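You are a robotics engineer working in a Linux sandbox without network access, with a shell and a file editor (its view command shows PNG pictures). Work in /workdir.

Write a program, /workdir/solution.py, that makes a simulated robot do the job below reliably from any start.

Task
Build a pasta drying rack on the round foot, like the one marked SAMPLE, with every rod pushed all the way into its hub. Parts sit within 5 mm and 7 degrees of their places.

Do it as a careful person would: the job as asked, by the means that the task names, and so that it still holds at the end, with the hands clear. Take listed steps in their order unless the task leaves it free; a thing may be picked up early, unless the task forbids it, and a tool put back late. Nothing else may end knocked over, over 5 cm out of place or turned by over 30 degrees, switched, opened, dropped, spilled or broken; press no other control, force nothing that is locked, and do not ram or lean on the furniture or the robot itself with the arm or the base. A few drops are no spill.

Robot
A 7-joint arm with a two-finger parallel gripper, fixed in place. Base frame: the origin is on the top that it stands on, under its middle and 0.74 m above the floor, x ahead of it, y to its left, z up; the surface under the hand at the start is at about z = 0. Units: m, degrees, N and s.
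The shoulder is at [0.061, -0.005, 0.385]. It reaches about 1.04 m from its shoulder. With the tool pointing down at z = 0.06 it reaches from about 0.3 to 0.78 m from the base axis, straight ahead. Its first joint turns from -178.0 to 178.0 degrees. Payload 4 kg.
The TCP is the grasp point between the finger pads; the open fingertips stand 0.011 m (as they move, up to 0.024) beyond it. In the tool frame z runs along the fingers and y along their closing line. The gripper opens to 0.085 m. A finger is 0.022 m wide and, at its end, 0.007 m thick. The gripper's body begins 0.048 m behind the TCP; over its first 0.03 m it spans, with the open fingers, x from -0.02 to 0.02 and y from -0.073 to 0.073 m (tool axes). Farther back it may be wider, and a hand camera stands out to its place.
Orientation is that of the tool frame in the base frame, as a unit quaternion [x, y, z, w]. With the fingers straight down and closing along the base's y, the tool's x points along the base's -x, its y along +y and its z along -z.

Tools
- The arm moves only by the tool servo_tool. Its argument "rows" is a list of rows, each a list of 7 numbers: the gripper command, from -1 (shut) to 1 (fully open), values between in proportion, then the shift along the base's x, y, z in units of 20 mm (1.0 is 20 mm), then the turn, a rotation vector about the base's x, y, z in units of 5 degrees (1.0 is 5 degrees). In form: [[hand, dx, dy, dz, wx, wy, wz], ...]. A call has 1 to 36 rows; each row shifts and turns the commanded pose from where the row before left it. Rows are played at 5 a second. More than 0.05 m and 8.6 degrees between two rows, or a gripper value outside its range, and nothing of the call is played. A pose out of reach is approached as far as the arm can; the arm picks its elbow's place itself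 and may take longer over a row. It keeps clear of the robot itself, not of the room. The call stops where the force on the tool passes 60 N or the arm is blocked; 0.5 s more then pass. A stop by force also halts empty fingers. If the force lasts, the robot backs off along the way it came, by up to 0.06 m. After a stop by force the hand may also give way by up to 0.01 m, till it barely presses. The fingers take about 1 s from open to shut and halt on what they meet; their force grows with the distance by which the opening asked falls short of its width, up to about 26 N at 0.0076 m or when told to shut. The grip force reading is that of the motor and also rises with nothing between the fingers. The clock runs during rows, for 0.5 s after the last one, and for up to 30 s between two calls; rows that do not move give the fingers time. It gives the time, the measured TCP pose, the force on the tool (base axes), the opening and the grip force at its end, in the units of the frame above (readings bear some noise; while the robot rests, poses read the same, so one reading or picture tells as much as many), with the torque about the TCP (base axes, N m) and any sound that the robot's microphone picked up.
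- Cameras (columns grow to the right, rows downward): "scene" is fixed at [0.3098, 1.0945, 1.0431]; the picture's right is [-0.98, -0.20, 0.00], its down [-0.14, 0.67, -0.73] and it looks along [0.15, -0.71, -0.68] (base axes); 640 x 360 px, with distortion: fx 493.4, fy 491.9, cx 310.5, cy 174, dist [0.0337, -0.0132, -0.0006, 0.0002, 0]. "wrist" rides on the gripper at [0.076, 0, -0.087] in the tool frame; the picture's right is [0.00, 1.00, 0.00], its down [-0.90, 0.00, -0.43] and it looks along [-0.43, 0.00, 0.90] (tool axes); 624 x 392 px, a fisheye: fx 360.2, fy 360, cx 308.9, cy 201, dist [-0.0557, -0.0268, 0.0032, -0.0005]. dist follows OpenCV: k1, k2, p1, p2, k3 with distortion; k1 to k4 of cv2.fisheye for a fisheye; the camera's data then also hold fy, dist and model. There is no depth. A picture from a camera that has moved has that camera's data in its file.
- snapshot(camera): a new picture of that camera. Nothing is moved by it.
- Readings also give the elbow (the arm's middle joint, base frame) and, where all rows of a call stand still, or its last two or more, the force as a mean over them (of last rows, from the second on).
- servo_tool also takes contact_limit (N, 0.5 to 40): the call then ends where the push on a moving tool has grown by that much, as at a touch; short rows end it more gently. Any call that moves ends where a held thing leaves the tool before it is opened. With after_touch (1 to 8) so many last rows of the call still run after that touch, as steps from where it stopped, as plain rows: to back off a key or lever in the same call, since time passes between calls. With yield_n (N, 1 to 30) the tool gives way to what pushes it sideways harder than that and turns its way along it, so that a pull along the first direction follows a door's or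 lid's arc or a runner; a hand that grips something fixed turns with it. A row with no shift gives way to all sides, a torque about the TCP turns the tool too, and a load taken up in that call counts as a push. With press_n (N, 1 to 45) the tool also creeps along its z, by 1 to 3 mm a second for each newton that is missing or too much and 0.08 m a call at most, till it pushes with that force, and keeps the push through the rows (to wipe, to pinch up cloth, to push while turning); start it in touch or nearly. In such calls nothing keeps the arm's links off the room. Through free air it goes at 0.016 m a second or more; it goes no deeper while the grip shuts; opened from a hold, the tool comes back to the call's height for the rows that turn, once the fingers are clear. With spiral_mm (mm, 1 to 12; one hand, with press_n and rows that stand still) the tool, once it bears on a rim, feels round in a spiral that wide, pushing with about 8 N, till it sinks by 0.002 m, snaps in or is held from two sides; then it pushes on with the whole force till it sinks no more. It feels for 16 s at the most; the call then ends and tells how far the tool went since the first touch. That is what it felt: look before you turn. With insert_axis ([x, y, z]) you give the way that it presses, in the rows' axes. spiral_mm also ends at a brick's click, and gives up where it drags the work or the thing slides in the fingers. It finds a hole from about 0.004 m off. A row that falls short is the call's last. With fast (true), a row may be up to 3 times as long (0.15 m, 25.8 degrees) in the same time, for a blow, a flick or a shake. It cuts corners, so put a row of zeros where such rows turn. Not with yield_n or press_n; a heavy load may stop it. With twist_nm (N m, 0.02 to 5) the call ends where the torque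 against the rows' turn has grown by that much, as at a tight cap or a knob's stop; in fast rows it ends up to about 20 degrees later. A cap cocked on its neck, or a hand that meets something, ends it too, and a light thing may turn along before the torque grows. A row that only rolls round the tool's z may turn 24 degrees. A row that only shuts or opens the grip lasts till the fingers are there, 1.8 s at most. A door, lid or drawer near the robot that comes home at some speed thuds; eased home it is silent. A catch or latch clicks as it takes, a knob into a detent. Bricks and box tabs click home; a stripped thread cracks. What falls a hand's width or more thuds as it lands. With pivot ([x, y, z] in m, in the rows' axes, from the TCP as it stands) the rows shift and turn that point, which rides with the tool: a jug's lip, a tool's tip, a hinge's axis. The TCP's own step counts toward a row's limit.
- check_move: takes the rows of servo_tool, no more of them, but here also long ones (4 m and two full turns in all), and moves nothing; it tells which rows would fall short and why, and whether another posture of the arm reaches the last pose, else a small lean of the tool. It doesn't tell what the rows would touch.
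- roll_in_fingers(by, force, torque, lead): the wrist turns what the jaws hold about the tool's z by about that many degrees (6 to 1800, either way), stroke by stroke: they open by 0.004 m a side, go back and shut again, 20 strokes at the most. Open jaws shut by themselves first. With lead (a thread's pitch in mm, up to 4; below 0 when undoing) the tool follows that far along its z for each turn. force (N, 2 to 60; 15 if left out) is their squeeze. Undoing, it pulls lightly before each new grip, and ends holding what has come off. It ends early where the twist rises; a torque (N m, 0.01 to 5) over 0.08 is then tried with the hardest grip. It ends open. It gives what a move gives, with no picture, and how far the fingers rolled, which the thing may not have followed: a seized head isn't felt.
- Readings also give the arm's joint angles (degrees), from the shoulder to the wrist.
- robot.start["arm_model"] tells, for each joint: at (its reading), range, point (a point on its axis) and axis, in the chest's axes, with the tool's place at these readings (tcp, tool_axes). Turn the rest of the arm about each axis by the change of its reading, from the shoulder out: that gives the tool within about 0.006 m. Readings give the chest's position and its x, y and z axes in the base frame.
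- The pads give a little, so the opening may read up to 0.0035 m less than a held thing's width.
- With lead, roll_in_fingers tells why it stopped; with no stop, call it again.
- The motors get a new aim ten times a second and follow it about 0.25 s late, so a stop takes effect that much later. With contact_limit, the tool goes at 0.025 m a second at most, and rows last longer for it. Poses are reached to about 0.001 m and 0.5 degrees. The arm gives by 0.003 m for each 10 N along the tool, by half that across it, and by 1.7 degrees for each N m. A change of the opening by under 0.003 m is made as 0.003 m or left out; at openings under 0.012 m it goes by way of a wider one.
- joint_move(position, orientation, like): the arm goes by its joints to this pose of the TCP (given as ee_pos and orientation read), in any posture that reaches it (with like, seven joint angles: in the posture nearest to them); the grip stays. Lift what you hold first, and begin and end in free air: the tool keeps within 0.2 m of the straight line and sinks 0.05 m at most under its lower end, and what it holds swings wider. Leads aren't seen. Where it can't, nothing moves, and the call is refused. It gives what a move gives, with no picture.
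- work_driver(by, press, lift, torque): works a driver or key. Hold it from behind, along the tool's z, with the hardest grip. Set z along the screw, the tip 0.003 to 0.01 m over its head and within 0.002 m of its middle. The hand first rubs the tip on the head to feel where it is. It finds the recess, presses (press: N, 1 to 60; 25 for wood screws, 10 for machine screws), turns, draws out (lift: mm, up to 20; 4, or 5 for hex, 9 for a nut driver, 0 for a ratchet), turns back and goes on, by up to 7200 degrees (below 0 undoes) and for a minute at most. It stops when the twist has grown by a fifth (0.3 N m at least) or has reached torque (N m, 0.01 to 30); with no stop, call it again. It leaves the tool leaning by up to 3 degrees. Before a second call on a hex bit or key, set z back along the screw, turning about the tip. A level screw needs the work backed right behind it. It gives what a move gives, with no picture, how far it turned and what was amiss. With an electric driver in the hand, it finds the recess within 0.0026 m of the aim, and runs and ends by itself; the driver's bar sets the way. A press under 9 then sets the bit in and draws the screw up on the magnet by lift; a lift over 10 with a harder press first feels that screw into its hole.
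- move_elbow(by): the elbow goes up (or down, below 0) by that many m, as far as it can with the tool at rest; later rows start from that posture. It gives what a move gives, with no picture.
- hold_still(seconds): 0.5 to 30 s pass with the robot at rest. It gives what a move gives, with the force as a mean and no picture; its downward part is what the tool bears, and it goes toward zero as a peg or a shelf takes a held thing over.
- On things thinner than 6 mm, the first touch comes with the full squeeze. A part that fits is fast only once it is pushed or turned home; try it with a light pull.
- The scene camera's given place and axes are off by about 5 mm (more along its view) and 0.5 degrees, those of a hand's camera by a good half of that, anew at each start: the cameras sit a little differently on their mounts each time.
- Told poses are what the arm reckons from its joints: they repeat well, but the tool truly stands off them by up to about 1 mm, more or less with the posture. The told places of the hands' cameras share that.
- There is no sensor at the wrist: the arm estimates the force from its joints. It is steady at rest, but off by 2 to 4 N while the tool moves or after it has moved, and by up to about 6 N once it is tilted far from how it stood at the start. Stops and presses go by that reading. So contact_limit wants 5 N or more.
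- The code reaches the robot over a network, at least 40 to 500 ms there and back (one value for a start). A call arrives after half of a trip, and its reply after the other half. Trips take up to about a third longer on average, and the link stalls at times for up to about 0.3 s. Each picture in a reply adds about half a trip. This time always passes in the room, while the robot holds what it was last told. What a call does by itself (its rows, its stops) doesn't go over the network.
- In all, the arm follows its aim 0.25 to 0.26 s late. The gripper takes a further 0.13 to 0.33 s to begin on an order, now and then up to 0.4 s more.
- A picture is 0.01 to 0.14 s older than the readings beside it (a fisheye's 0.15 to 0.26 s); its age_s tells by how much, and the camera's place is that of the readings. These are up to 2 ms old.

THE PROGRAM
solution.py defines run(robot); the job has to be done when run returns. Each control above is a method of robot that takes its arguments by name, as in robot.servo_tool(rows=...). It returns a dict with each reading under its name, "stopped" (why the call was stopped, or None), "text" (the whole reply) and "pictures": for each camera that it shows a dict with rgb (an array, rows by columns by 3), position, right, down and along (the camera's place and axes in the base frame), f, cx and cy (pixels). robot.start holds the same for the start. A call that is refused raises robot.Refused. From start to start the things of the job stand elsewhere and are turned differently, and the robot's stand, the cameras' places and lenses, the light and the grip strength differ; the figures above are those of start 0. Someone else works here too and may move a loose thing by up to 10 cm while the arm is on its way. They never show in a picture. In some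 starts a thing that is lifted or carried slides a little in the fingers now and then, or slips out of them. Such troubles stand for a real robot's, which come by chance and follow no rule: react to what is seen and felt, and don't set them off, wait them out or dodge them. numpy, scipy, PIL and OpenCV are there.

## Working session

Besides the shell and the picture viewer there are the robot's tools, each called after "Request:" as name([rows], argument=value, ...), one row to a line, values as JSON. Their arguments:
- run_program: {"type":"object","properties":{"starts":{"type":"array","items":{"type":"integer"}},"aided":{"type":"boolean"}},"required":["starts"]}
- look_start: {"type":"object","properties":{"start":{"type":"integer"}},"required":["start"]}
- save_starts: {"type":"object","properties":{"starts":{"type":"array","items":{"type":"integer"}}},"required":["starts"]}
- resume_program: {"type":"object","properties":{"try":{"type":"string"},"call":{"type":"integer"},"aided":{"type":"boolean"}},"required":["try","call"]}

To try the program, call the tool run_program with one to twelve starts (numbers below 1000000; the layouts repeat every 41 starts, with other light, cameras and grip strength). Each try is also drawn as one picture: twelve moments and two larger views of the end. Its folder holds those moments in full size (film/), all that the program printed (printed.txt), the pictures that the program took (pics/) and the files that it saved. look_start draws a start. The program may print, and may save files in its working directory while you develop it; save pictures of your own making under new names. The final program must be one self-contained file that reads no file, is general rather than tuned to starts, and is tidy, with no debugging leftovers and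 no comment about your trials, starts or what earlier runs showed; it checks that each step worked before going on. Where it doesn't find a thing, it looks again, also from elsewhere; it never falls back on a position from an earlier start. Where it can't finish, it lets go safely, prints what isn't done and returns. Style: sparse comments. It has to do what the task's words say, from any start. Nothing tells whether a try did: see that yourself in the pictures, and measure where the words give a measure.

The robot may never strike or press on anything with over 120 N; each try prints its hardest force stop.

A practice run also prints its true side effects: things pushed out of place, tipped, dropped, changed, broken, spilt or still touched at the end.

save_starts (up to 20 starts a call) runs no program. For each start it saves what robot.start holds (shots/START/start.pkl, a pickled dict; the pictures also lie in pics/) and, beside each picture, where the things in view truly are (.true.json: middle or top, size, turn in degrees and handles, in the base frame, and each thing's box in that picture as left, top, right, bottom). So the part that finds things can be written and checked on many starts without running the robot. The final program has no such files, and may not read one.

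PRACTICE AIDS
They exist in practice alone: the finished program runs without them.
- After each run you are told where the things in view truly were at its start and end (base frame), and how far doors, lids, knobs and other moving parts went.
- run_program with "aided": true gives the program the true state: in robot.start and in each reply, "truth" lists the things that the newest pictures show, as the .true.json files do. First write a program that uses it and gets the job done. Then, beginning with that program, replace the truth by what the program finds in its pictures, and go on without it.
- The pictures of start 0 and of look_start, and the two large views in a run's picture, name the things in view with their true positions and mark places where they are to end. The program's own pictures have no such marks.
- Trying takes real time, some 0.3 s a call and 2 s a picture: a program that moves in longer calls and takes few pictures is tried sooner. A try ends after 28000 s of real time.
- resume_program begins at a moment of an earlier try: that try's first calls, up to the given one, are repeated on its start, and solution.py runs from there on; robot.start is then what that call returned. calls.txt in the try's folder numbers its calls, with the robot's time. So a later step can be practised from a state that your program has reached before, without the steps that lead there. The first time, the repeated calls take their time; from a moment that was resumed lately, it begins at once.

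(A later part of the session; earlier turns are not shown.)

Request:
run_program(starts=[1,2,5,9,13,37], aided=true)

```text
start 1: the program ran to its end; ended at 2307 s after 1070 calls; force stops 0; side effects: none; picture: runs/032_start1/film.png
truly, at the start (base frame, m): round rack foot middle [0.387, -0.076, 0.02], turned 114.0 degrees; rack post middle [0.337, -0.271, 0.083], turned -19.0 degrees; rack hub middle [0.634, -0.057, 0.031], turned -29.0 degrees; drying rod middle [0.583, -0.396, 0.018], turned 104.0 degrees; drying rod middle [0.575, -0.367, 0.018], turned 104.0 degrees; drying rod middle [0.568, -0.336, 0.018], turned 104.0 degrees; drying rod middle [0.56, -0.304, 0.018], turned 104.0 degrees; rack hub middle [0.542, -0.057, 0.031], turned -160.0 degrees; drying rod middle [0.553, -0.273, 0.018], turned 104.0 degrees; drying rod middle [0.545, -0.242, 0.018], turned 104.0 degrees; drying rod middle [0.516, 0.167, 0.018], turned 121.0 degrees; drying rod middle [0.5, 0.194, 0.018], turned 121.0 degrees; rack hub middle [0.337, 0.079, 0.031], turned 38.0 degrees; drying rod middle [0.483, 0.222, 0.018], turned 121.0 degrees; drying rod middle [0.466, 0.249, 0.018], turned 121.0 degrees; drying rod middle [0.45, 0.276, 0.018], turned 121.0 degrees
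truly, at the end (base frame, m): round rack foot middle [0.43, -0.135, 0.02], turned 118.0 degrees; rack post middle [0.431, -0.135, 0.107], turned -62.0 degrees; rack hub middle [0.431, -0.135, 0.25], turned -32.0 degrees; drying rod middle [0.356, -0.089, 0.246], turned -121.0 degrees; drying rod middle [0.505, -0.184, 0.246], turned -122.0 degrees; drying rod middle [0.353, -0.177, 0.2], turned 119.0 degrees; drying rod middle [0.509, -0.094, 0.2], turned -61.0 degrees; rack hub middle [0.431, -0.135, 0.205], turned 28.0 degrees; drying rod middle [0.387, -0.059, 0.2], turned -150.0 degrees; drying rod middle [0.475, -0.211, 0.2], turned -147.0 degrees; drying rod middle [0.481, -0.062, 0.246], turned -35.0 degrees; drying rod middle [0.382, -0.209, 0.246], turned 145.0 degrees; rack hub middle [0.431, -0.135, 0.296], turned -2.0 degrees; drying rod middle [0.52, -0.138, 0.292], turned 90.0 degrees; drying rod middle [0.343, -0.133, 0.293], turned 89.0 degrees; drying rod middle [0.435, -0.047, 0.292], turned -2.0 degrees
the hub slipped. | the rod slipped. | a rod did not go into its hole. | the fingers missed the rod. | the knob slipped. | found no free way for the arm. | a knob was not found. | the knob does not sit on its peg. | the arm did not get where it should. | the arm did not get where it should. | the arm did not get where it should. | the arm did not get where it should. | Giving up: too many setbacks. | Not in place: knob. | END 2307.2 pics 309

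start 2: the program ran to its end; ended at 1594 s after 895 calls; force stops 1, the hardest at 77 N; side effects: dryer rod6 on the floor; dryer rod8 on the floor; dryer hub0 is still touched; picture: runs/032_start2/film.png
truly, at the start (base frame, m): round rack foot middle [0.535, -0.095, 0.02], turned 119.0 degrees; rack post middle [0.387, -0.299, 0.083], turned -174.0 degrees; rack hub middle [0.228, 0.108, 0.031], turned -103.0 degrees; drying rod middle [0.516, -0.522, 0.018], turned 72.0 degrees; drying rod middle [0.525, -0.493, 0.018], turned 72.0 degrees; drying rod middle [0.535, -0.463, 0.018], turned 72.0 degrees; drying rod middle [0.545, -0.432, 0.018], turned 72.0 degrees; rack hub middle [0.336, -0.081, 0.031], turned 155.0 degrees; drying rod middle [0.554, -0.402, 0.018], turned 72.0 degrees; drying rod middle [0.564, -0.371, 0.018], turned 72.0 degrees; drying rod middle [0.546, 0.166, 0.018], turned 106.0 degrees; drying rod middle [0.538, 0.197, 0.018], turned 106.0 degrees; rack hub middle [0.665, 0.041, 0.031], turned 78.0 degrees; drying rod middle [0.529, 0.227, 0.018], turned 106.0 degrees; drying rod middle [0.52, 0.258, 0.018], turned 106.0 degrees; drying rod middle [0.512, 0.289, 0.018], turned 106.0 degrees
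truly, at the end (base frame, m): round rack foot middle [0.651, -0.034, 0.02], turned 23.0 degrees; rack post middle [0.653, -0.027, 0.108], turned 23.0 degrees; rack hub middle [0.66, -0.011, 0.297], turned -5.0 degrees; drying rod middle [0.562, -0.107, 0.006], turned -120.0 degrees; drying rod middle [0.525, -0.493, 0.018], turned 72.0 degrees; drying rod middle [0.535, -0.286, 0.006], turned -106.0 degrees; drying rod middle [0.437, -0.064, 0.006], turned 145.0 degrees; rack hub middle [0.658, -0.015, 0.251], turned -36.0 degrees; drying rod middle [0.696, -0.101, 0.206], turned -154.0 degrees; drying rod middle [0.576, -0.263, 0.006], turned -123.0 degrees; drying rod middle [0.935, 0.124, -0.734], turned -39.0 degrees; drying rod middle [0.62, 0.074, 0.182], turned 17.0 degrees; rack hub middle [0.657, -0.019, 0.205], turned 113.0 degrees; drying rod middle [0.768, 0.24, -0.734], turned 140.0 degrees; drying rod middle [0.73, -0.069, 0.248], turned -128.0 degrees; drying rod middle [0.31, 0.136, 0.006], turned 163.0 degrees
the hub slipped. | the hub slipped. | the rod slipped. | the rod slipped. | the rod slipped. | the rod slipped. | a rod did not go all the way in. | a rod did not go all the way in. | a rod did not go all the way in. | a rod did not go all the way in. | the fingers missed the rod. | the rack is not where it was. | the arm did not get where it should. | Giving up: too many setbacks. | Not in place: a rod of hub 1, a rod of hub 1, a rod of hub 1, a rod of hub 2, a rod of hub 2, a rod of hub 2, a rod of hub 2, a rod of hub 3, a rod of hub 3, a rod of hub 3, a rod of hub 3, knob. | END 1594.4 pics 270

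start 5: the program ran to its end; ended at 1486 s after 931 calls; force stops 0; side effects: none; picture: runs/032_start5/film.png
truly, at the start (base frame, m): round rack foot middle [0.275, 0.102, 0.02], turned -169.0 degrees; rack post middle [0.672, 0.036, 0.083], turned -66.0 degrees; rack hub middle [0.564, 0.154, 0.031], turned -52.0 degrees; drying rod middle [0.604, -0.134, 0.018], turned 131.0 degrees; drying rod middle [0.584, -0.111, 0.018], turned 131.0 degrees; drying rod middle [0.563, -0.087, 0.018], turned 131.0 degrees; drying rod middle [0.543, -0.063, 0.018], turned 131.0 degrees; rack hub middle [0.158, 0.24, 0.031], turned 133.0 degrees; drying rod middle [0.522, -0.038, 0.018], turned 131.0 degrees; drying rod middle [0.501, -0.014, 0.018], turned 131.0 degrees; drying rod middle [0.216, 0.429, 0.018], turned 91.0 degrees; drying rod middle [0.215, 0.461, 0.018], turned 91.0 degrees; rack hub middle [0.264, 0.336, 0.031], turned 116.0 degrees; drying rod middle [0.215, 0.493, 0.018], turned 91.0 degrees; drying rod middle [0.214, 0.525, 0.018], turned 91.0 degrees; drying rod middle [0.213, 0.557, 0.018], turned 91.0 degrees
truly, at the end (base frame, m): round rack foot middle [0.43, 0.165, 0.02], turned -170.0 degrees; rack post middle [0.43, 0.165, 0.107], turned -80.0 degrees; rack hub middle [0.685, -0.422, 0.031], turned 137.0 degrees; drying rod middle [-0.149, 0.526, 0.006], turned 126.0 degrees; drying rod middle [0.185, 0.328, 0.006], turned 151.0 degrees; drying rod middle [0.445, 0.078, 0.2], turned -170.0 degrees; drying rod middle [0.411, 0.251, 0.2], turned -152.0 degrees; rack hub middle [0.137, 0.241, 0.028], turned -125.0 degrees; drying rod middle [0.343, 0.147, 0.199], turned 98.0 degrees; drying rod middle [0.517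, 0.182, 0.2], turned -77.0 degrees; drying rod middle [0.288, 0.385, 0.006], turned -71.0 degrees; drying rod middle [0.036, 0.292, 0.006], turned -180.0 degrees; rack hub middle [0.43, 0.165, 0.205], turned -170.0 degrees; drying rod middle [0.746, -0.359, 0.026], turned -44.0 degrees; drying rod middle [0.627, -0.49, 0.026], turned -39.0 degrees; drying rod middle [0.614, -0.348, 0.018], turned -139.0 degrees
the hub slipped. | the hub slipped. | the rod slipped. | the rod slipped. | the rod slipped. | the hub slipped. | the rack is not where it was. | the rack was not found again. | the rack was not found again. | the rack was not found again. | the rack was not found again. | the rack was not found again. | the rack was not found again. | the rack was not found again. | Giving up: too many setbacks. | Not in place: a rod of hub 3, a rod of hub 3, knob. | END 1486.2 pics 256

start 9: the program ran to its end; ended at 1861 s after 1017 calls; force stops 0; side effects: dryer hub0 on the floor; picture: runs/032_start9/film.png
truly, at the start (base frame, m): round rack foot middle [0.325, 0.315, 0.02], turned -26.0 degrees; rack post middle [0.179, 0.361, 0.083], turned -94.0 degrees; rack hub middle [0.285, 0.515, 0.031], turned 50.0 degrees; drying rod middle [0.635, 0.145, 0.018], turned 116.0 degrees; drying rod middle [0.622, 0.172, 0.018], turned 116.0 degrees; drying rod middle [0.609, 0.201, 0.018], turned 116.0 degrees; drying rod middle [0.595, 0.23, 0.018], turned 116.0 degrees; rack hub middle [-0.078, 0.418, 0.031], turned 81.0 degrees; drying rod middle [0.581, 0.259, 0.018], turned 116.0 degrees; drying rod middle [0.567, 0.288, 0.018], turned 116.0 degrees; drying rod middle [0.142, 0.546, 0.018], turned 119.0 degrees; drying rod middle [0.126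, 0.574, 0.018], turned 119.0 degrees; rack hub middle [0.194, 0.215, 0.031], turned 151.0 degrees; drying rod middle [0.111, 0.602, 0.018], turned 119.0 degrees; drying rod middle [0.095, 0.63, 0.018], turned 119.0 degrees; drying rod middle [0.079, 0.658, 0.018], turned 119.0 degrees
truly, at the end (base frame, m): round rack foot middle [0.325, 0.315, 0.02], turned -29.0 degrees; rack post middle [0.325, 0.315, 0.107], turned -119.0 degrees; rack hub middle [0.946, 2.268, -0.712], turned -138.0 degrees; drying rod middle [0.413, 0.315, 0.247], turned -90.0 degrees; drying rod middle [0.325, 0.227, 0.247], turned 180.0 degrees; drying rod middle [0.324, 0.406, 0.245], turned -175.0 degrees; drying rod middle [0.249, 0.361, 0.201], turned -94.0 degrees; rack hub middle [0.325, 0.315, 0.251], turned -179.0 degrees; drying rod middle [0.281, 0.239, 0.2], turned 150.0 degrees; drying rod middle [0.371, 0.391, 0.2], turned -32.0 degrees; drying rod middle [0.402, 0.271, 0.2], turned -121.0 degrees; drying rod middle [0.237, 0.316, 0.246], turned 89.0 degrees; rack hub middle [0.325, 0.315, 0.205], turned 151.0 degrees; drying rod middle [0.111, 0.602, 0.018], turned 119.0 degrees; drying rod middle [0.095, 0.63, 0.018], turned 119.0 degrees; drying rod middle [0.08, 0.658, 0.018], turned 119.0 degrees
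the rod slipped. | the hub slipped. | found no free way for the arm. | the rod slipped. | the fingers missed the rod. | the fingers missed the rod. | the fingers missed the rod. | a hub was not found. | a rod did not go all the way in. | a hub was not found. | found no free way for the arm. | a hub was not found. | a hub was not found. | found no free way for the arm. | the arm did not get where it should. | the arm did not get where it should. | the arm did not get where it should. | Giving up: too many setbacks. | Not in place: hub, a rod of hub 3, a rod of hub 3, a rod of hub 3, a rod of hub 3, knob. | END 1861.5 pics 333

start 13: the program ran to its end; ended at 930 s after 487 calls; force stops 0; side effects: dryer hub0 on the floor; dryer rod4 on the floor; picture: runs/032_start13/film.png
truly, at the start (base frame, m): round rack foot middle [0.54, -0.155, 0.02], turned 142.0 degrees; rack post middle [0.445, -0.243, 0.083], turned -136.0 degrees; rack hub middle [0.357, -0.12, 0.031], turned -178.0 degrees; drying rod middle [0.806, -0.366, 0.018], turned 146.0 degrees; drying rod middle [0.781, -0.35, 0.018], turned 146.0 degrees; drying rod middle [0.754, -0.332, 0.018], turned 146.0 degrees; drying rod middle [0.727, -0.314, 0.018], turned 146.0 degrees; rack hub middle [0.628, -0.028, 0.031], turned -83.0 degrees; drying rod middle [0.701, -0.297, 0.018], turned 146.0 degrees; drying rod middle [0.674, -0.279, 0.018], turned 146.0 degrees; drying rod middle [0.453, -0.001, 0.018], turned 119.0 degrees; drying rod middle [0.437, 0.027, 0.018], turned 119.0 degrees; rack hub middle [0.249, -0.188, 0.031], turned 35.0 degrees; drying rod middle [0.421, 0.054, 0.018], turned 119.0 degrees; drying rod middle [0.406, 0.082, 0.018], turned 119.0 degrees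; drying rod middle [0.39, 0.11, 0.018], turned 119.0 degrees
truly, at the end (base frame, m): round rack foot middle [0.52, 0.158, 0.02], turned -103.0 degrees; rack post middle [0.52, 0.158, 0.107], turned -13.0 degrees; drying rod middle [0.808, -0.367, 0.018], turned 147.0 degrees; drying rod middle [0.782, -0.35, 0.018], turned 147.0 degrees; drying rod middle [0.265, 0.319, 0.006], turned -63.0 degrees; drying rod middle [0.319, -0.375, 0.006], turned 170.0 degrees; rack hub middle [0.52, 0.158, 0.205], turned 78.0 degrees; drying rod middle [0.608, 0.135, 0.199], turned -105.0 degrees; drying rod middle [0.428, 0.179, 0.198], turned -102.0 degrees; drying rod middle [0.414, 0.064, 0.009], turned 4.0 degrees; rack hub middle [0.249, -0.188, 0.031], turned 35.0 degrees; drying rod middle [0.176, -0.346, 0.006], turned -11.0 degrees; drying rod middle [0.309, 0.159, 0.018], turned 148.0 degrees; drying rod middle [0.282, 0.176, 0.018], turned 148.0 degrees; drying rod middle [0.254, 0.194, 0.018], turned 147.0 degrees; rack knob middle [0.643, -0.405, 0.02], turned 135.0 degrees
the hub slipped. | a rod did not go into its hole. | the rack was not found again. | a rod did not go into its hole. | the rack is not where it was. | the arm did not get where it should. | the rack is not where it was. | the rack was not found again. | Giving up: too many setbacks. | Not in place: a rod of hub 1, a rod of hub 1, a rod of hub 1, a rod of hub 1, a rod of hub 2, a rod of hub 2, a rod of hub 2, a rod of hub 2, hub, a rod of hub 3, a rod of hub 3, a rod of hub 3, a rod of hub 3, knob. | END 929.5 pics 142

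start 37: the program ran to its end; ended at 261 s after 162 calls; force stops 0; side effects: none; picture: runs/032_start37/film.png
truly, at the start (base frame, m): round rack foot middle [0.412, 0.156, 0.02], turned -150.0 degrees; rack post middle [0.604, -0.004, 0.083], turned -164.0 degrees; rack hub middle [0.439, 0.354, 0.031], turned 83.0 degrees; drying rod middle [0.744, 0.062, 0.018], turned 143.0 degrees; drying rod middle [0.719, 0.08, 0.018], turned 143.0 degrees; drying rod middle [0.694, 0.099, 0.018], turned 143.0 degrees; drying rod middle [0.668, 0.118, 0.018], turned 143.0 degrees; rack hub middle [0.171, 0.116, 0.031], turned -132.0 degrees; drying rod middle [0.642, 0.137, 0.018], turned 143.0 degrees; drying rod middle [0.616, 0.156, 0.018], turned 143.0 degrees; drying rod middle [0.205, 0.357, 0.018], turned 118.0 degrees; drying rod middle [0.19, 0.386, 0.018], turned 118.0 degrees; rack hub middle [0.304, 0.311, 0.031], turned 157.0 degrees; drying rod middle [0.175, 0.414, 0.018], turned 118.0 degrees; drying rod middle [0.159, 0.442, 0.018], turned 118.0 degrees; drying rod middle [0.144, 0.47, 0.018], turned 118.0 degrees
truly, at the end (base frame, m): round rack foot middle [0.412, 0.157, 0.02], turned -147.0 degrees; rack post middle [0.535, -0.135, 0.083], turned 15.0 degrees; rack hub middle [0.439, 0.354, 0.031], turned 83.0 degrees; drying rod middle [0.744, 0.062, 0.018], turned 143.0 degrees; drying rod middle [0.719, 0.08, 0.018], turned 143.0 degrees; drying rod middle [0.694, 0.099, 0.018], turned 143.0 degrees; drying rod middle [0.668, 0.118, 0.018], turned 143.0 degrees; rack hub middle [0.171, 0.116, 0.031], turned -132.0 degrees; drying rod middle [0.642, 0.137, 0.018], turned 143.0 degrees; drying rod middle [0.616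, 0.156, 0.018], turned 143.0 degrees; drying rod middle [0.205, 0.357, 0.018], turned 118.0 degrees; drying rod middle [0.19, 0.386, 0.018], turned 118.0 degrees; rack hub middle [0.304, 0.311, 0.031], turned 157.0 degrees; drying rod middle [0.175, 0.414, 0.018], turned 118.0 degrees; drying rod middle [0.159, 0.442, 0.018], turned 118.0 degrees; drying rod middle [0.144, 0.47, 0.018], turned 118.0 degrees
the post slipped. | the post is out of reach. | the post is out of reach. | the post is out of reach. | the post is out of reach. | the post is out of reach. | the post is out of reach. | the post is out of reach. | Giving up: too many setbacks. | Not in place: post, hub, a rod of hub 1, a rod of hub 1, a rod of hub 1, a rod of hub 1, hub, a rod of hub 2, a rod of hub 2, a rod of hub 2, a rod of hub 2, hub, a rod of hub 3, a rod of hub 3, a rod of hub 3, a rod of hub 3, knob. | END 260.8 pics 59
```

```bash
cd /workdir; grep -A22 INJECT runs/032_start37/log.txt | cut -c1-200; echo ======; grep -n -E "^>|^Set|INJECT|tip_gap|play False" runs/032_start13/log.txt | cut -c1-150 | head -48
```

```text
 INJECT post call 62
    play False injected miss [-0.4  0.1  0.3] pose [32.6  0.3  0. ] F [0.7, -1.0, 0.3] [30.9, 22.0, 9.0, 112.5, -4.5, 45.5, 13.1]
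Setback: the post slipped out of the fingers.
> recover t=105
> on_rack post[411.5 156.4  69.8]y32.3 ax[-0.002  0.005  1.   ] t=107
      m [v26] q0.36 post[411.6 156.7  25. ]y0.0 d[-0.  -0.2  0.5] tilt 0.0
> check_rack t=108
    elbow 0.012 [50.7, 36.5, 30.1] [43.3, 34.8, 18.7] None
      m [v27,v28] q0.94 foot[411.5 156.9  -0. ]y32.6 d[-0.1  0.  -0. ] tilt 0.0
> seek post [0.4113 0.1568 0.1498] t=116
> identify post [0.4113 0.1568 0.1498] t=116
    fit_fallen post [v29,v30] [0.4113 0.1568 0.    ] -> [0.8475,post[424.9 181.   43. ]y146.4] (array([ 0.54,  0.82, -0.16]), '')
    fit_fallen post [v31,v32] [0.4685 0.2468 0.    ] -> [0.8477,post[424.8 180.6  45.6]y146.5] (array([ 0.54,  0.82, -0.18]), '')
> add_part post t=136
> shift post[424.8 180.6  45.6]y146.5 [ 0.52  -0.135  0.   ] t=136
Setback: the post is out of reach.
> recover t=136
> check_rack t=142
      m [v34,v35] q0.94 foot[411.4 157.1  -0. ]y32.6 d[-0.   0.3 -0. ] tilt 0.0
> add_part post t=149
> shift post[424.8 180.6  45.6]y146.5 [ 0.535 -0.135  0.   ] t=149
      m [v36] q0.90 post[424.8 180.4  45.6]y146.5 d[-0.  -0.3  0. ] tilt 0.0
    play True None miss [-0.6 -0.1  0.6] pose [ 56.4 -37.5   0. ] F [-0.5, 0.0, -0.4] 
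======
1:> survey t=0
2:> take_stock t=36
13:> place_foot t=89
19:> clear_site t=103
20:> add_part post t=103
32:> straighten t=125
35:> add_part hub t=131
48:> straighten t=157
51:> add_rod 2 0 t=163
64:  tip_gap hub[ 541.4 -157.2  174.5]y55.7 -> 0.0125 
66:  tip_gap hub[ 541.4 -157.2  174.5]y55.7 -> 0.0001 
72:> add_rod 2 2 t=218
85:  tip_gap hub[ 540.8 -155.9  174.5]y55.7 -> 0.0127 
87:  tip_gap hub[ 540.8 -155.9  174.5]y55.7 -> 0.0003 
93:> add_rod 2 1 t=265
103:  tip_gap hub[ 541.5 -156.7  174.5]y55.7 -> 0.0133 
105:  tip_gap hub[ 541.5 -156.7  174.5]y55.7 -> 0.0002 
111:> add_rod 2 3 t=314
124:  tip_gap hub[ 540.7 -157.   174.5]y55.7 -> 0.0137 
126:  tip_gap hub[ 540.7 -157.   174.5]y55.7 -> 0.0003 
130:> add_part hub t=360
137: INJECT hub call 214
138:    play False injected miss [-22.8   6.9  16.5] pose [115.7 -15.    0. ] F [-3.1, 2.3, -0.1] [-23.2, 26.3, -14.4, 84.8, 22.6, 65.3, 104.1]
139:Setback: the hub slipped out of the fingers.
140:> recover t=387
141:> on_rack hub[ 538.7 -196.2  282. ]y72.3 t=389
143:> check_rack t=394
149:> add_rod 3 0 t=401
161:  tip_gap hub[ 538.3 -158.8  220.5]y85.7 -> 0.0189 
162:> draw_out f t=431
168:  tip_gap hub[ 537.5 -158.6  220.5]y85.7 -> 0.0188 
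169:> draw_out f t=447
175:  tip_gap hub[ 537.5 -158.5  220.5]y85.7 -> 0.0195 
176:> draw_out f t=464
182:  tip_gap hub[ 538.  -158.2  220.5]y85.7 -> 0.0186 
183:> draw_out f t=481
184:Setback: a rod did not go into its hole.
185:> recover t=487
189:    play False stopped in row 7: the force on the tool changed by miss [-0.1  0.4  3.1] pose [-99.8   0.1   0. ] F [-3.4, 0.8, 2.1] [-45.4, 56.7, 
191:> check_rack t=502
194:Setback: the rack was not found again.
195:> recover t=514
196:> check_rack t=517
202:> add_rod 3 0 t=526
212:  tip_gap hub[ 541.9 -156.4  220.5]y85.7 -> 0.0217 
213:> draw_out f t=557
219:  tip_gap hub[ 541.2 -157.1  220.5]y85.7 -> 0.0220 
220:> draw_out f t=574
```

View /workdir/runs/032_start13/film.png

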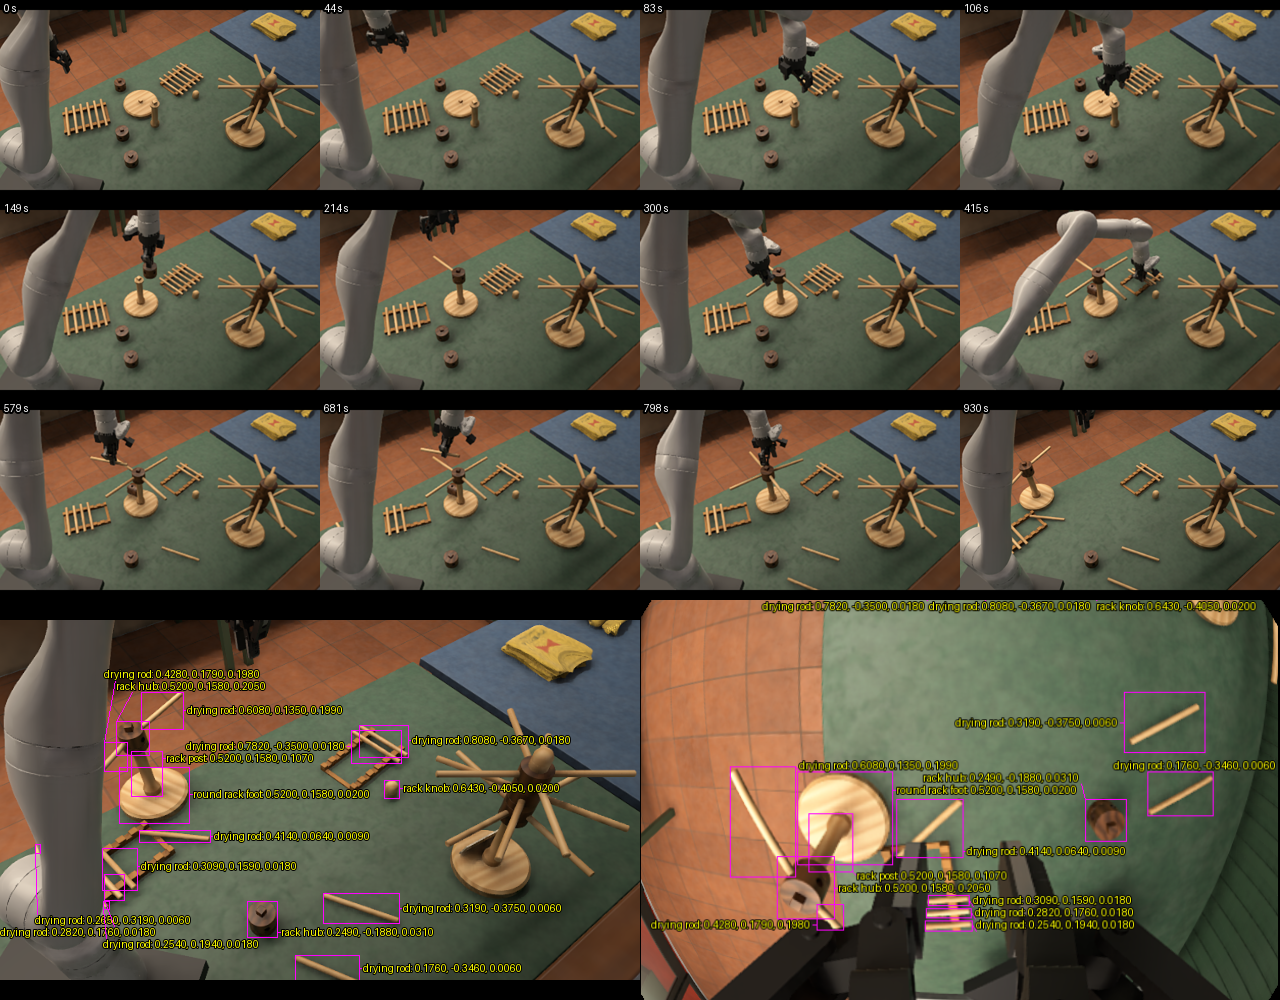

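```bash
cd /workdir && wc -l src/*.py && cat dev/build.sh && cat src/p1_base.py src/p2_cam.py
```

```text
  128 src/p1_base.py
   78 src/p2_cam.py
  143 src/p2b_find.py
  218 src/p2c_fit.py
  283 src/p3_kin.py
   75 src/p4_arm.py
  781 src/p5_job.py
 1706 total
cd /workdir; export LC_ALL=C; cat src/p1_base.py src/p2_cam.py src/p2b_find.py src/p2c_fit.py src/p3_kin.py src/p4_arm.py src/p5_job.py > solution.py
[ "$1" = final ] || cat dev/debug.py $2 >> solution.py
python -c "import ast;ast.parse(open('solution.py').read())"; wc -l solution.py
"""Builds the pasta drying rack: post, three hubs with four rods each, and the knob.

A pose is (x, y, z, heading, pitch, roll). Heading is where the camera's side of the hand
faces, pitch tips the fingers that way, and roll leans the hand about the heading.
"""
import contextlib
import itertools

import cv2
import numpy as np
from scipy import ndimage
from scipy.spatial.transform import Rotation as Rot

UP = np.array([0., 0., 1.])
FLIP = np.diag([1., -1., -1.])

ORDER = ('foot', 'post', 'hub', 'hub', 'hub', 'knob')
PEG_HALF, PEG_H = 0.0075, 0.014
RADIUS = {'foot': 0.082, 'post': 0.020, 'hub': 0.028, 'knob': 0.016, 'rod': 0.006}
HEIGHT = {'foot': 0.0245, 'post': 0.150, 'hub': 0.046, 'knob': 0.042}
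MIDDLE = {'foot': 0.012, 'post': 0.080, 'hub': 0.023, 'knob': 0.020, 'rod': 0.}
RESTING_TILTS = {'foot': (0,), 'post': (0, 90), 'hub': (0, 90, 146, 180), 'knob': (0, 90, 119), 'rod': (90,)}
PEG_TURN = {'foot': 0., 'post': 0., 'hub': 30.}
PROFILE = {
    'foot': [(0, 0), (0.082, 0), (0.082, 0.018), (0.076, 0.0245), (0, 0.0245)],
    'post': [(0, 0), (0.02, 0), (0.02, 0.016), (0.0138, 0.034), (0.0138, 0.129), (0.02, 0.143), (0.02, 0.15), (0, 0.15)],
    'hub': [(0, 0), (0.0278, 0), (0.0278, 0.0458), (0, 0.0458)],
    'knob': [(0, 0), (0.016, 0), (0.016, 0.028), (0.011, 0.037), (0, 0.042)],
    'rod': [(0, -0.08), (0.0048, -0.08), (0.006, -0.0782), (0.006, 0.0782), (0.0048, 0.08), (0, 0.08)]}
SHAFT_R = 0.014
ROD_HALF, CRADLE_Z, SLOT_GAP = 0.080, 0.018, 0.032
HOLE_Z, HOLE_END, DROOP = 0.029, 0.008, 2.6


class Trouble(Exception):
    """A step could not be done."""


def unit(v):
    return v / np.linalg.norm(v, axis=-1, keepdims=True)


def dot(a, b):
    return np.sum(a * b, axis=-1)


def toward(degrees):
    a = np.radians(degrees)
    return np.stack([np.cos(a), np.sin(a), 0 * a], -1)


def bearing(v):
    return np.degrees(np.arctan2(v[..., 1], v[..., 0]))


def flat(v):
    return np.hypot(v[..., 0], v[..., 1])


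def wrap(a, period=360.):
    return (a + period / 2) % period - period / 2


def at(p, z):
    return np.array([p[0], p[1], z])


def spin(rotvec):
    return Rot.from_rotvec(rotvec, degrees=True).as_matrix()


def grid(*axes):
    return np.array(list(itertools.product(*axes)), float)


class Part:
    """A part's place: its base (a rod's middle) and its axes, with z along its length."""

    def __init__(self, kind, p, R=np.eye(3), cradled=False):
        self.kind, self.p, self.R, self.cradled = kind, p, R, cradled

    @classmethod
    def standing(cls, kind, p, yaw=0.):
        return cls(kind, p, spin(UP * yaw))

    @classmethod
    def lying(cls, kind, p, direction, tilt=90.):
        return cls(kind, p, spin(UP * (direction + 90.)) @ spin([tilt, 0, 0]))

    @classmethod
    def resting(cls, kind, spot, direction, tilt):
        """The part with its middle over the spot and its lowest point at the spot's height."""
        part = cls.lying(kind, spot, direction, tilt)
        r, z = np.array(PROFILE[kind] + ([(PEG_HALF, HEIGHT[kind] + PEG_H)] if kind in PEG_TURN else [])).T
        part.p = spot + at(-MIDDLE[kind] * part.axis, (r * flat(part.axis) - z * part.axis[2]).max())
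        return part

    @property
    def yaw(self):
        return bearing(self.R[:, 0])

    @property
    def axis(self):
        return self.R[:, 2]

    @property
    def upright(self):
        return self.kind != 'rod' and self.axis[2] > 0.993

    @property
    def middle(self):
        return self.point(MIDDLE[self.kind])

    def point(self, along):
        return self.p + along * self.axis

    def seen_from(self, p, R):
        return Part(self.kind, (self.p - p) @ R, R.T @ self.R)

    def carried_to(self, p, R):
        return Part(self.kind, p + R @ self.p, R @ self.R)

    def balls(self):
        if self.kind == 'foot':
            return np.c_[self.point(0.012) + 0.066 * toward(np.arange(0, 360, 20.)) @ self.R.T, np.full(18, 0.018)]
        along, r = {'rod': (np.linspace(-0.074, 0.074, 13), 0.008), 'post': (np.linspace(0.012, 0.148, 8), 0.023),
                    'hub': ([0.023], 0.036), 'knob': ([0.019], 0.024)}[self.kind]
        return np.array([[*self.point(z), r] for z in along])


# ---------------------------------------------------------------- pictures

def tip_depth(opening):
    return np.interp(opening, [0.015, 0.026, 0.04, 0.056, 0.085], [0.0244, 0.0239, 0.0225, 0.0197, 0.011])


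def sample(image, uv):
    flat_uv = uv.reshape(-1, 2).astype(np.float32)
    maps = np.pad(flat_uv, ((0, 512 - len(flat_uv) % 512), (0, 0))).reshape(-1, 512, 2)
    out = cv2.remap(image, maps, None, cv2.INTER_LINEAR, borderMode=cv2.BORDER_REPLICATE)
    return out.reshape((-1,) + image.shape[2:])[:len(flat_uv)].reshape(uv.shape[:-1] + image.shape[2:])


def lens_frame(picture):
    return np.asarray(picture['position'], float), np.array([picture[k] for k in ('right', 'down', 'along')], float)


class View:
    """A picture of the wrist camera with the hand's pose at that moment."""

    def __init__(self, picture, p, R, opening, mount):
        self.lens, self.p, self.R, self.opening = picture, p, R, opening
        self.rgb = np.asarray(picture['rgb'], np.float32)
        self.smooth = cv2.GaussianBlur(self.rgb, (0, 0), 0.7)
        red, green, blue = np.log(self.smooth + 15).transpose(2, 0, 1)
        table = (2 * green - red - blue > 0.15) & (red < green + 0.02) & (self.smooth[..., 1] > 50)
        tint = red - green - (np.median((red - green)[table]) if table.mean() > 0.03 else -0.13)
        glare = (self.smooth[..., 0] - max(np.percentile(self.smooth[..., 0], 99.8), 215) + 24) / 14
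        self.wood = np.clip(np.maximum((tint - 0.09) / 0.07, glare), 0, 1)
        self.table = np.float32(table) * (1 - self.wood)
        self.walnut = self.wood * (self.smooth[..., 1] < 0.7 * np.median(self.smooth[..., 1][table | ~table.any()]))
        self.inland = cv2.distanceTransform(np.uint8(self.wood > 0.5), cv2.DIST_L2, 3)
        self.hidden = None
        self.remount(mount)

    def remount(self, mount):
        """Applies the camera's offset (m) and turn (degrees) from its told place."""
        eye, told = lens_frame(self.lens)
        self.eye = eye + mount[:3] @ told
        self.axes = spin(mount[3:]) @ told

    def pixels(self, points):
        q, c = (points - self.eye) @ self.axes.T, self.lens
        r = flat(q) + 1e-12
        t = np.minimum(np.arctan2(r, q[..., 2]), 1.3)
        s = t * np.polyval(np.r_[np.ravel(c['dist'])[3::-1], 1], t * t) / r
        return np.stack([c['f'] * q[..., 0] * s + c['cx'], c['fy'] * q[..., 1] * s + c['cy']], -1)

    def hide(self, bars):
        """Leaves out of the picture what these bars (end, end, radius) cover."""
        self.hidden = np.zeros(self.wood.shape, np.float32)
        for bar in bars:
            points = np.linspace(bar[:3], bar[3:6], 40)
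            for (u, v), distance in zip(self.pixels(points), np.linalg.norm(points - self.eye, axis=1)):
                cv2.circle(self.hidden, (int(u), int(v)), int(self.lens['f'] * (bar[6] + 0.003) / distance), 1., -1)

    def sees(self, points, uv):
        """Which points are in the picture and neither hidden nor behind the fingers."""
        size = np.array(self.rgb.shape[1::-1])
        seen = np.all((uv > 3) & (uv < size - 4), -1) & (flat(uv - size / 2) < 0.53 * size[0])
        if self.hidden is not None:
            seen &= sample(self.hidden, uv) < 0.5
        eye, ray = (self.eye - self.p) @ self.R, (points - self.eye) @ self.R
        half, tip = self.opening / 2, tip_depth(self.opening) + 0.002
        for x in (0.013, 0.004, -0.004, -0.013):
            t = (x - eye[0]) / np.minimum(ray[..., 0], -1e-6)
            y, z = np.abs(eye[1] + t * ray[..., 1]), eye[2] + t * ray[..., 2]
            outer = half + 0.011 + np.maximum(tip - 0.028 - z, 0) * 1.5
            inner = half - 0.002 - np.maximum(tip - 0.042 - z, 0) * 1.5
            seen &= ~((t < 1) & (z < tip) & (y > inner) & (y < outer))
        return seen

    def read(self, image, points):
        """The image's values at the points, and which of them can be seen."""
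        uv = self.pixels(points)
        return sample(image, uv), self.sees(points, uv)
```

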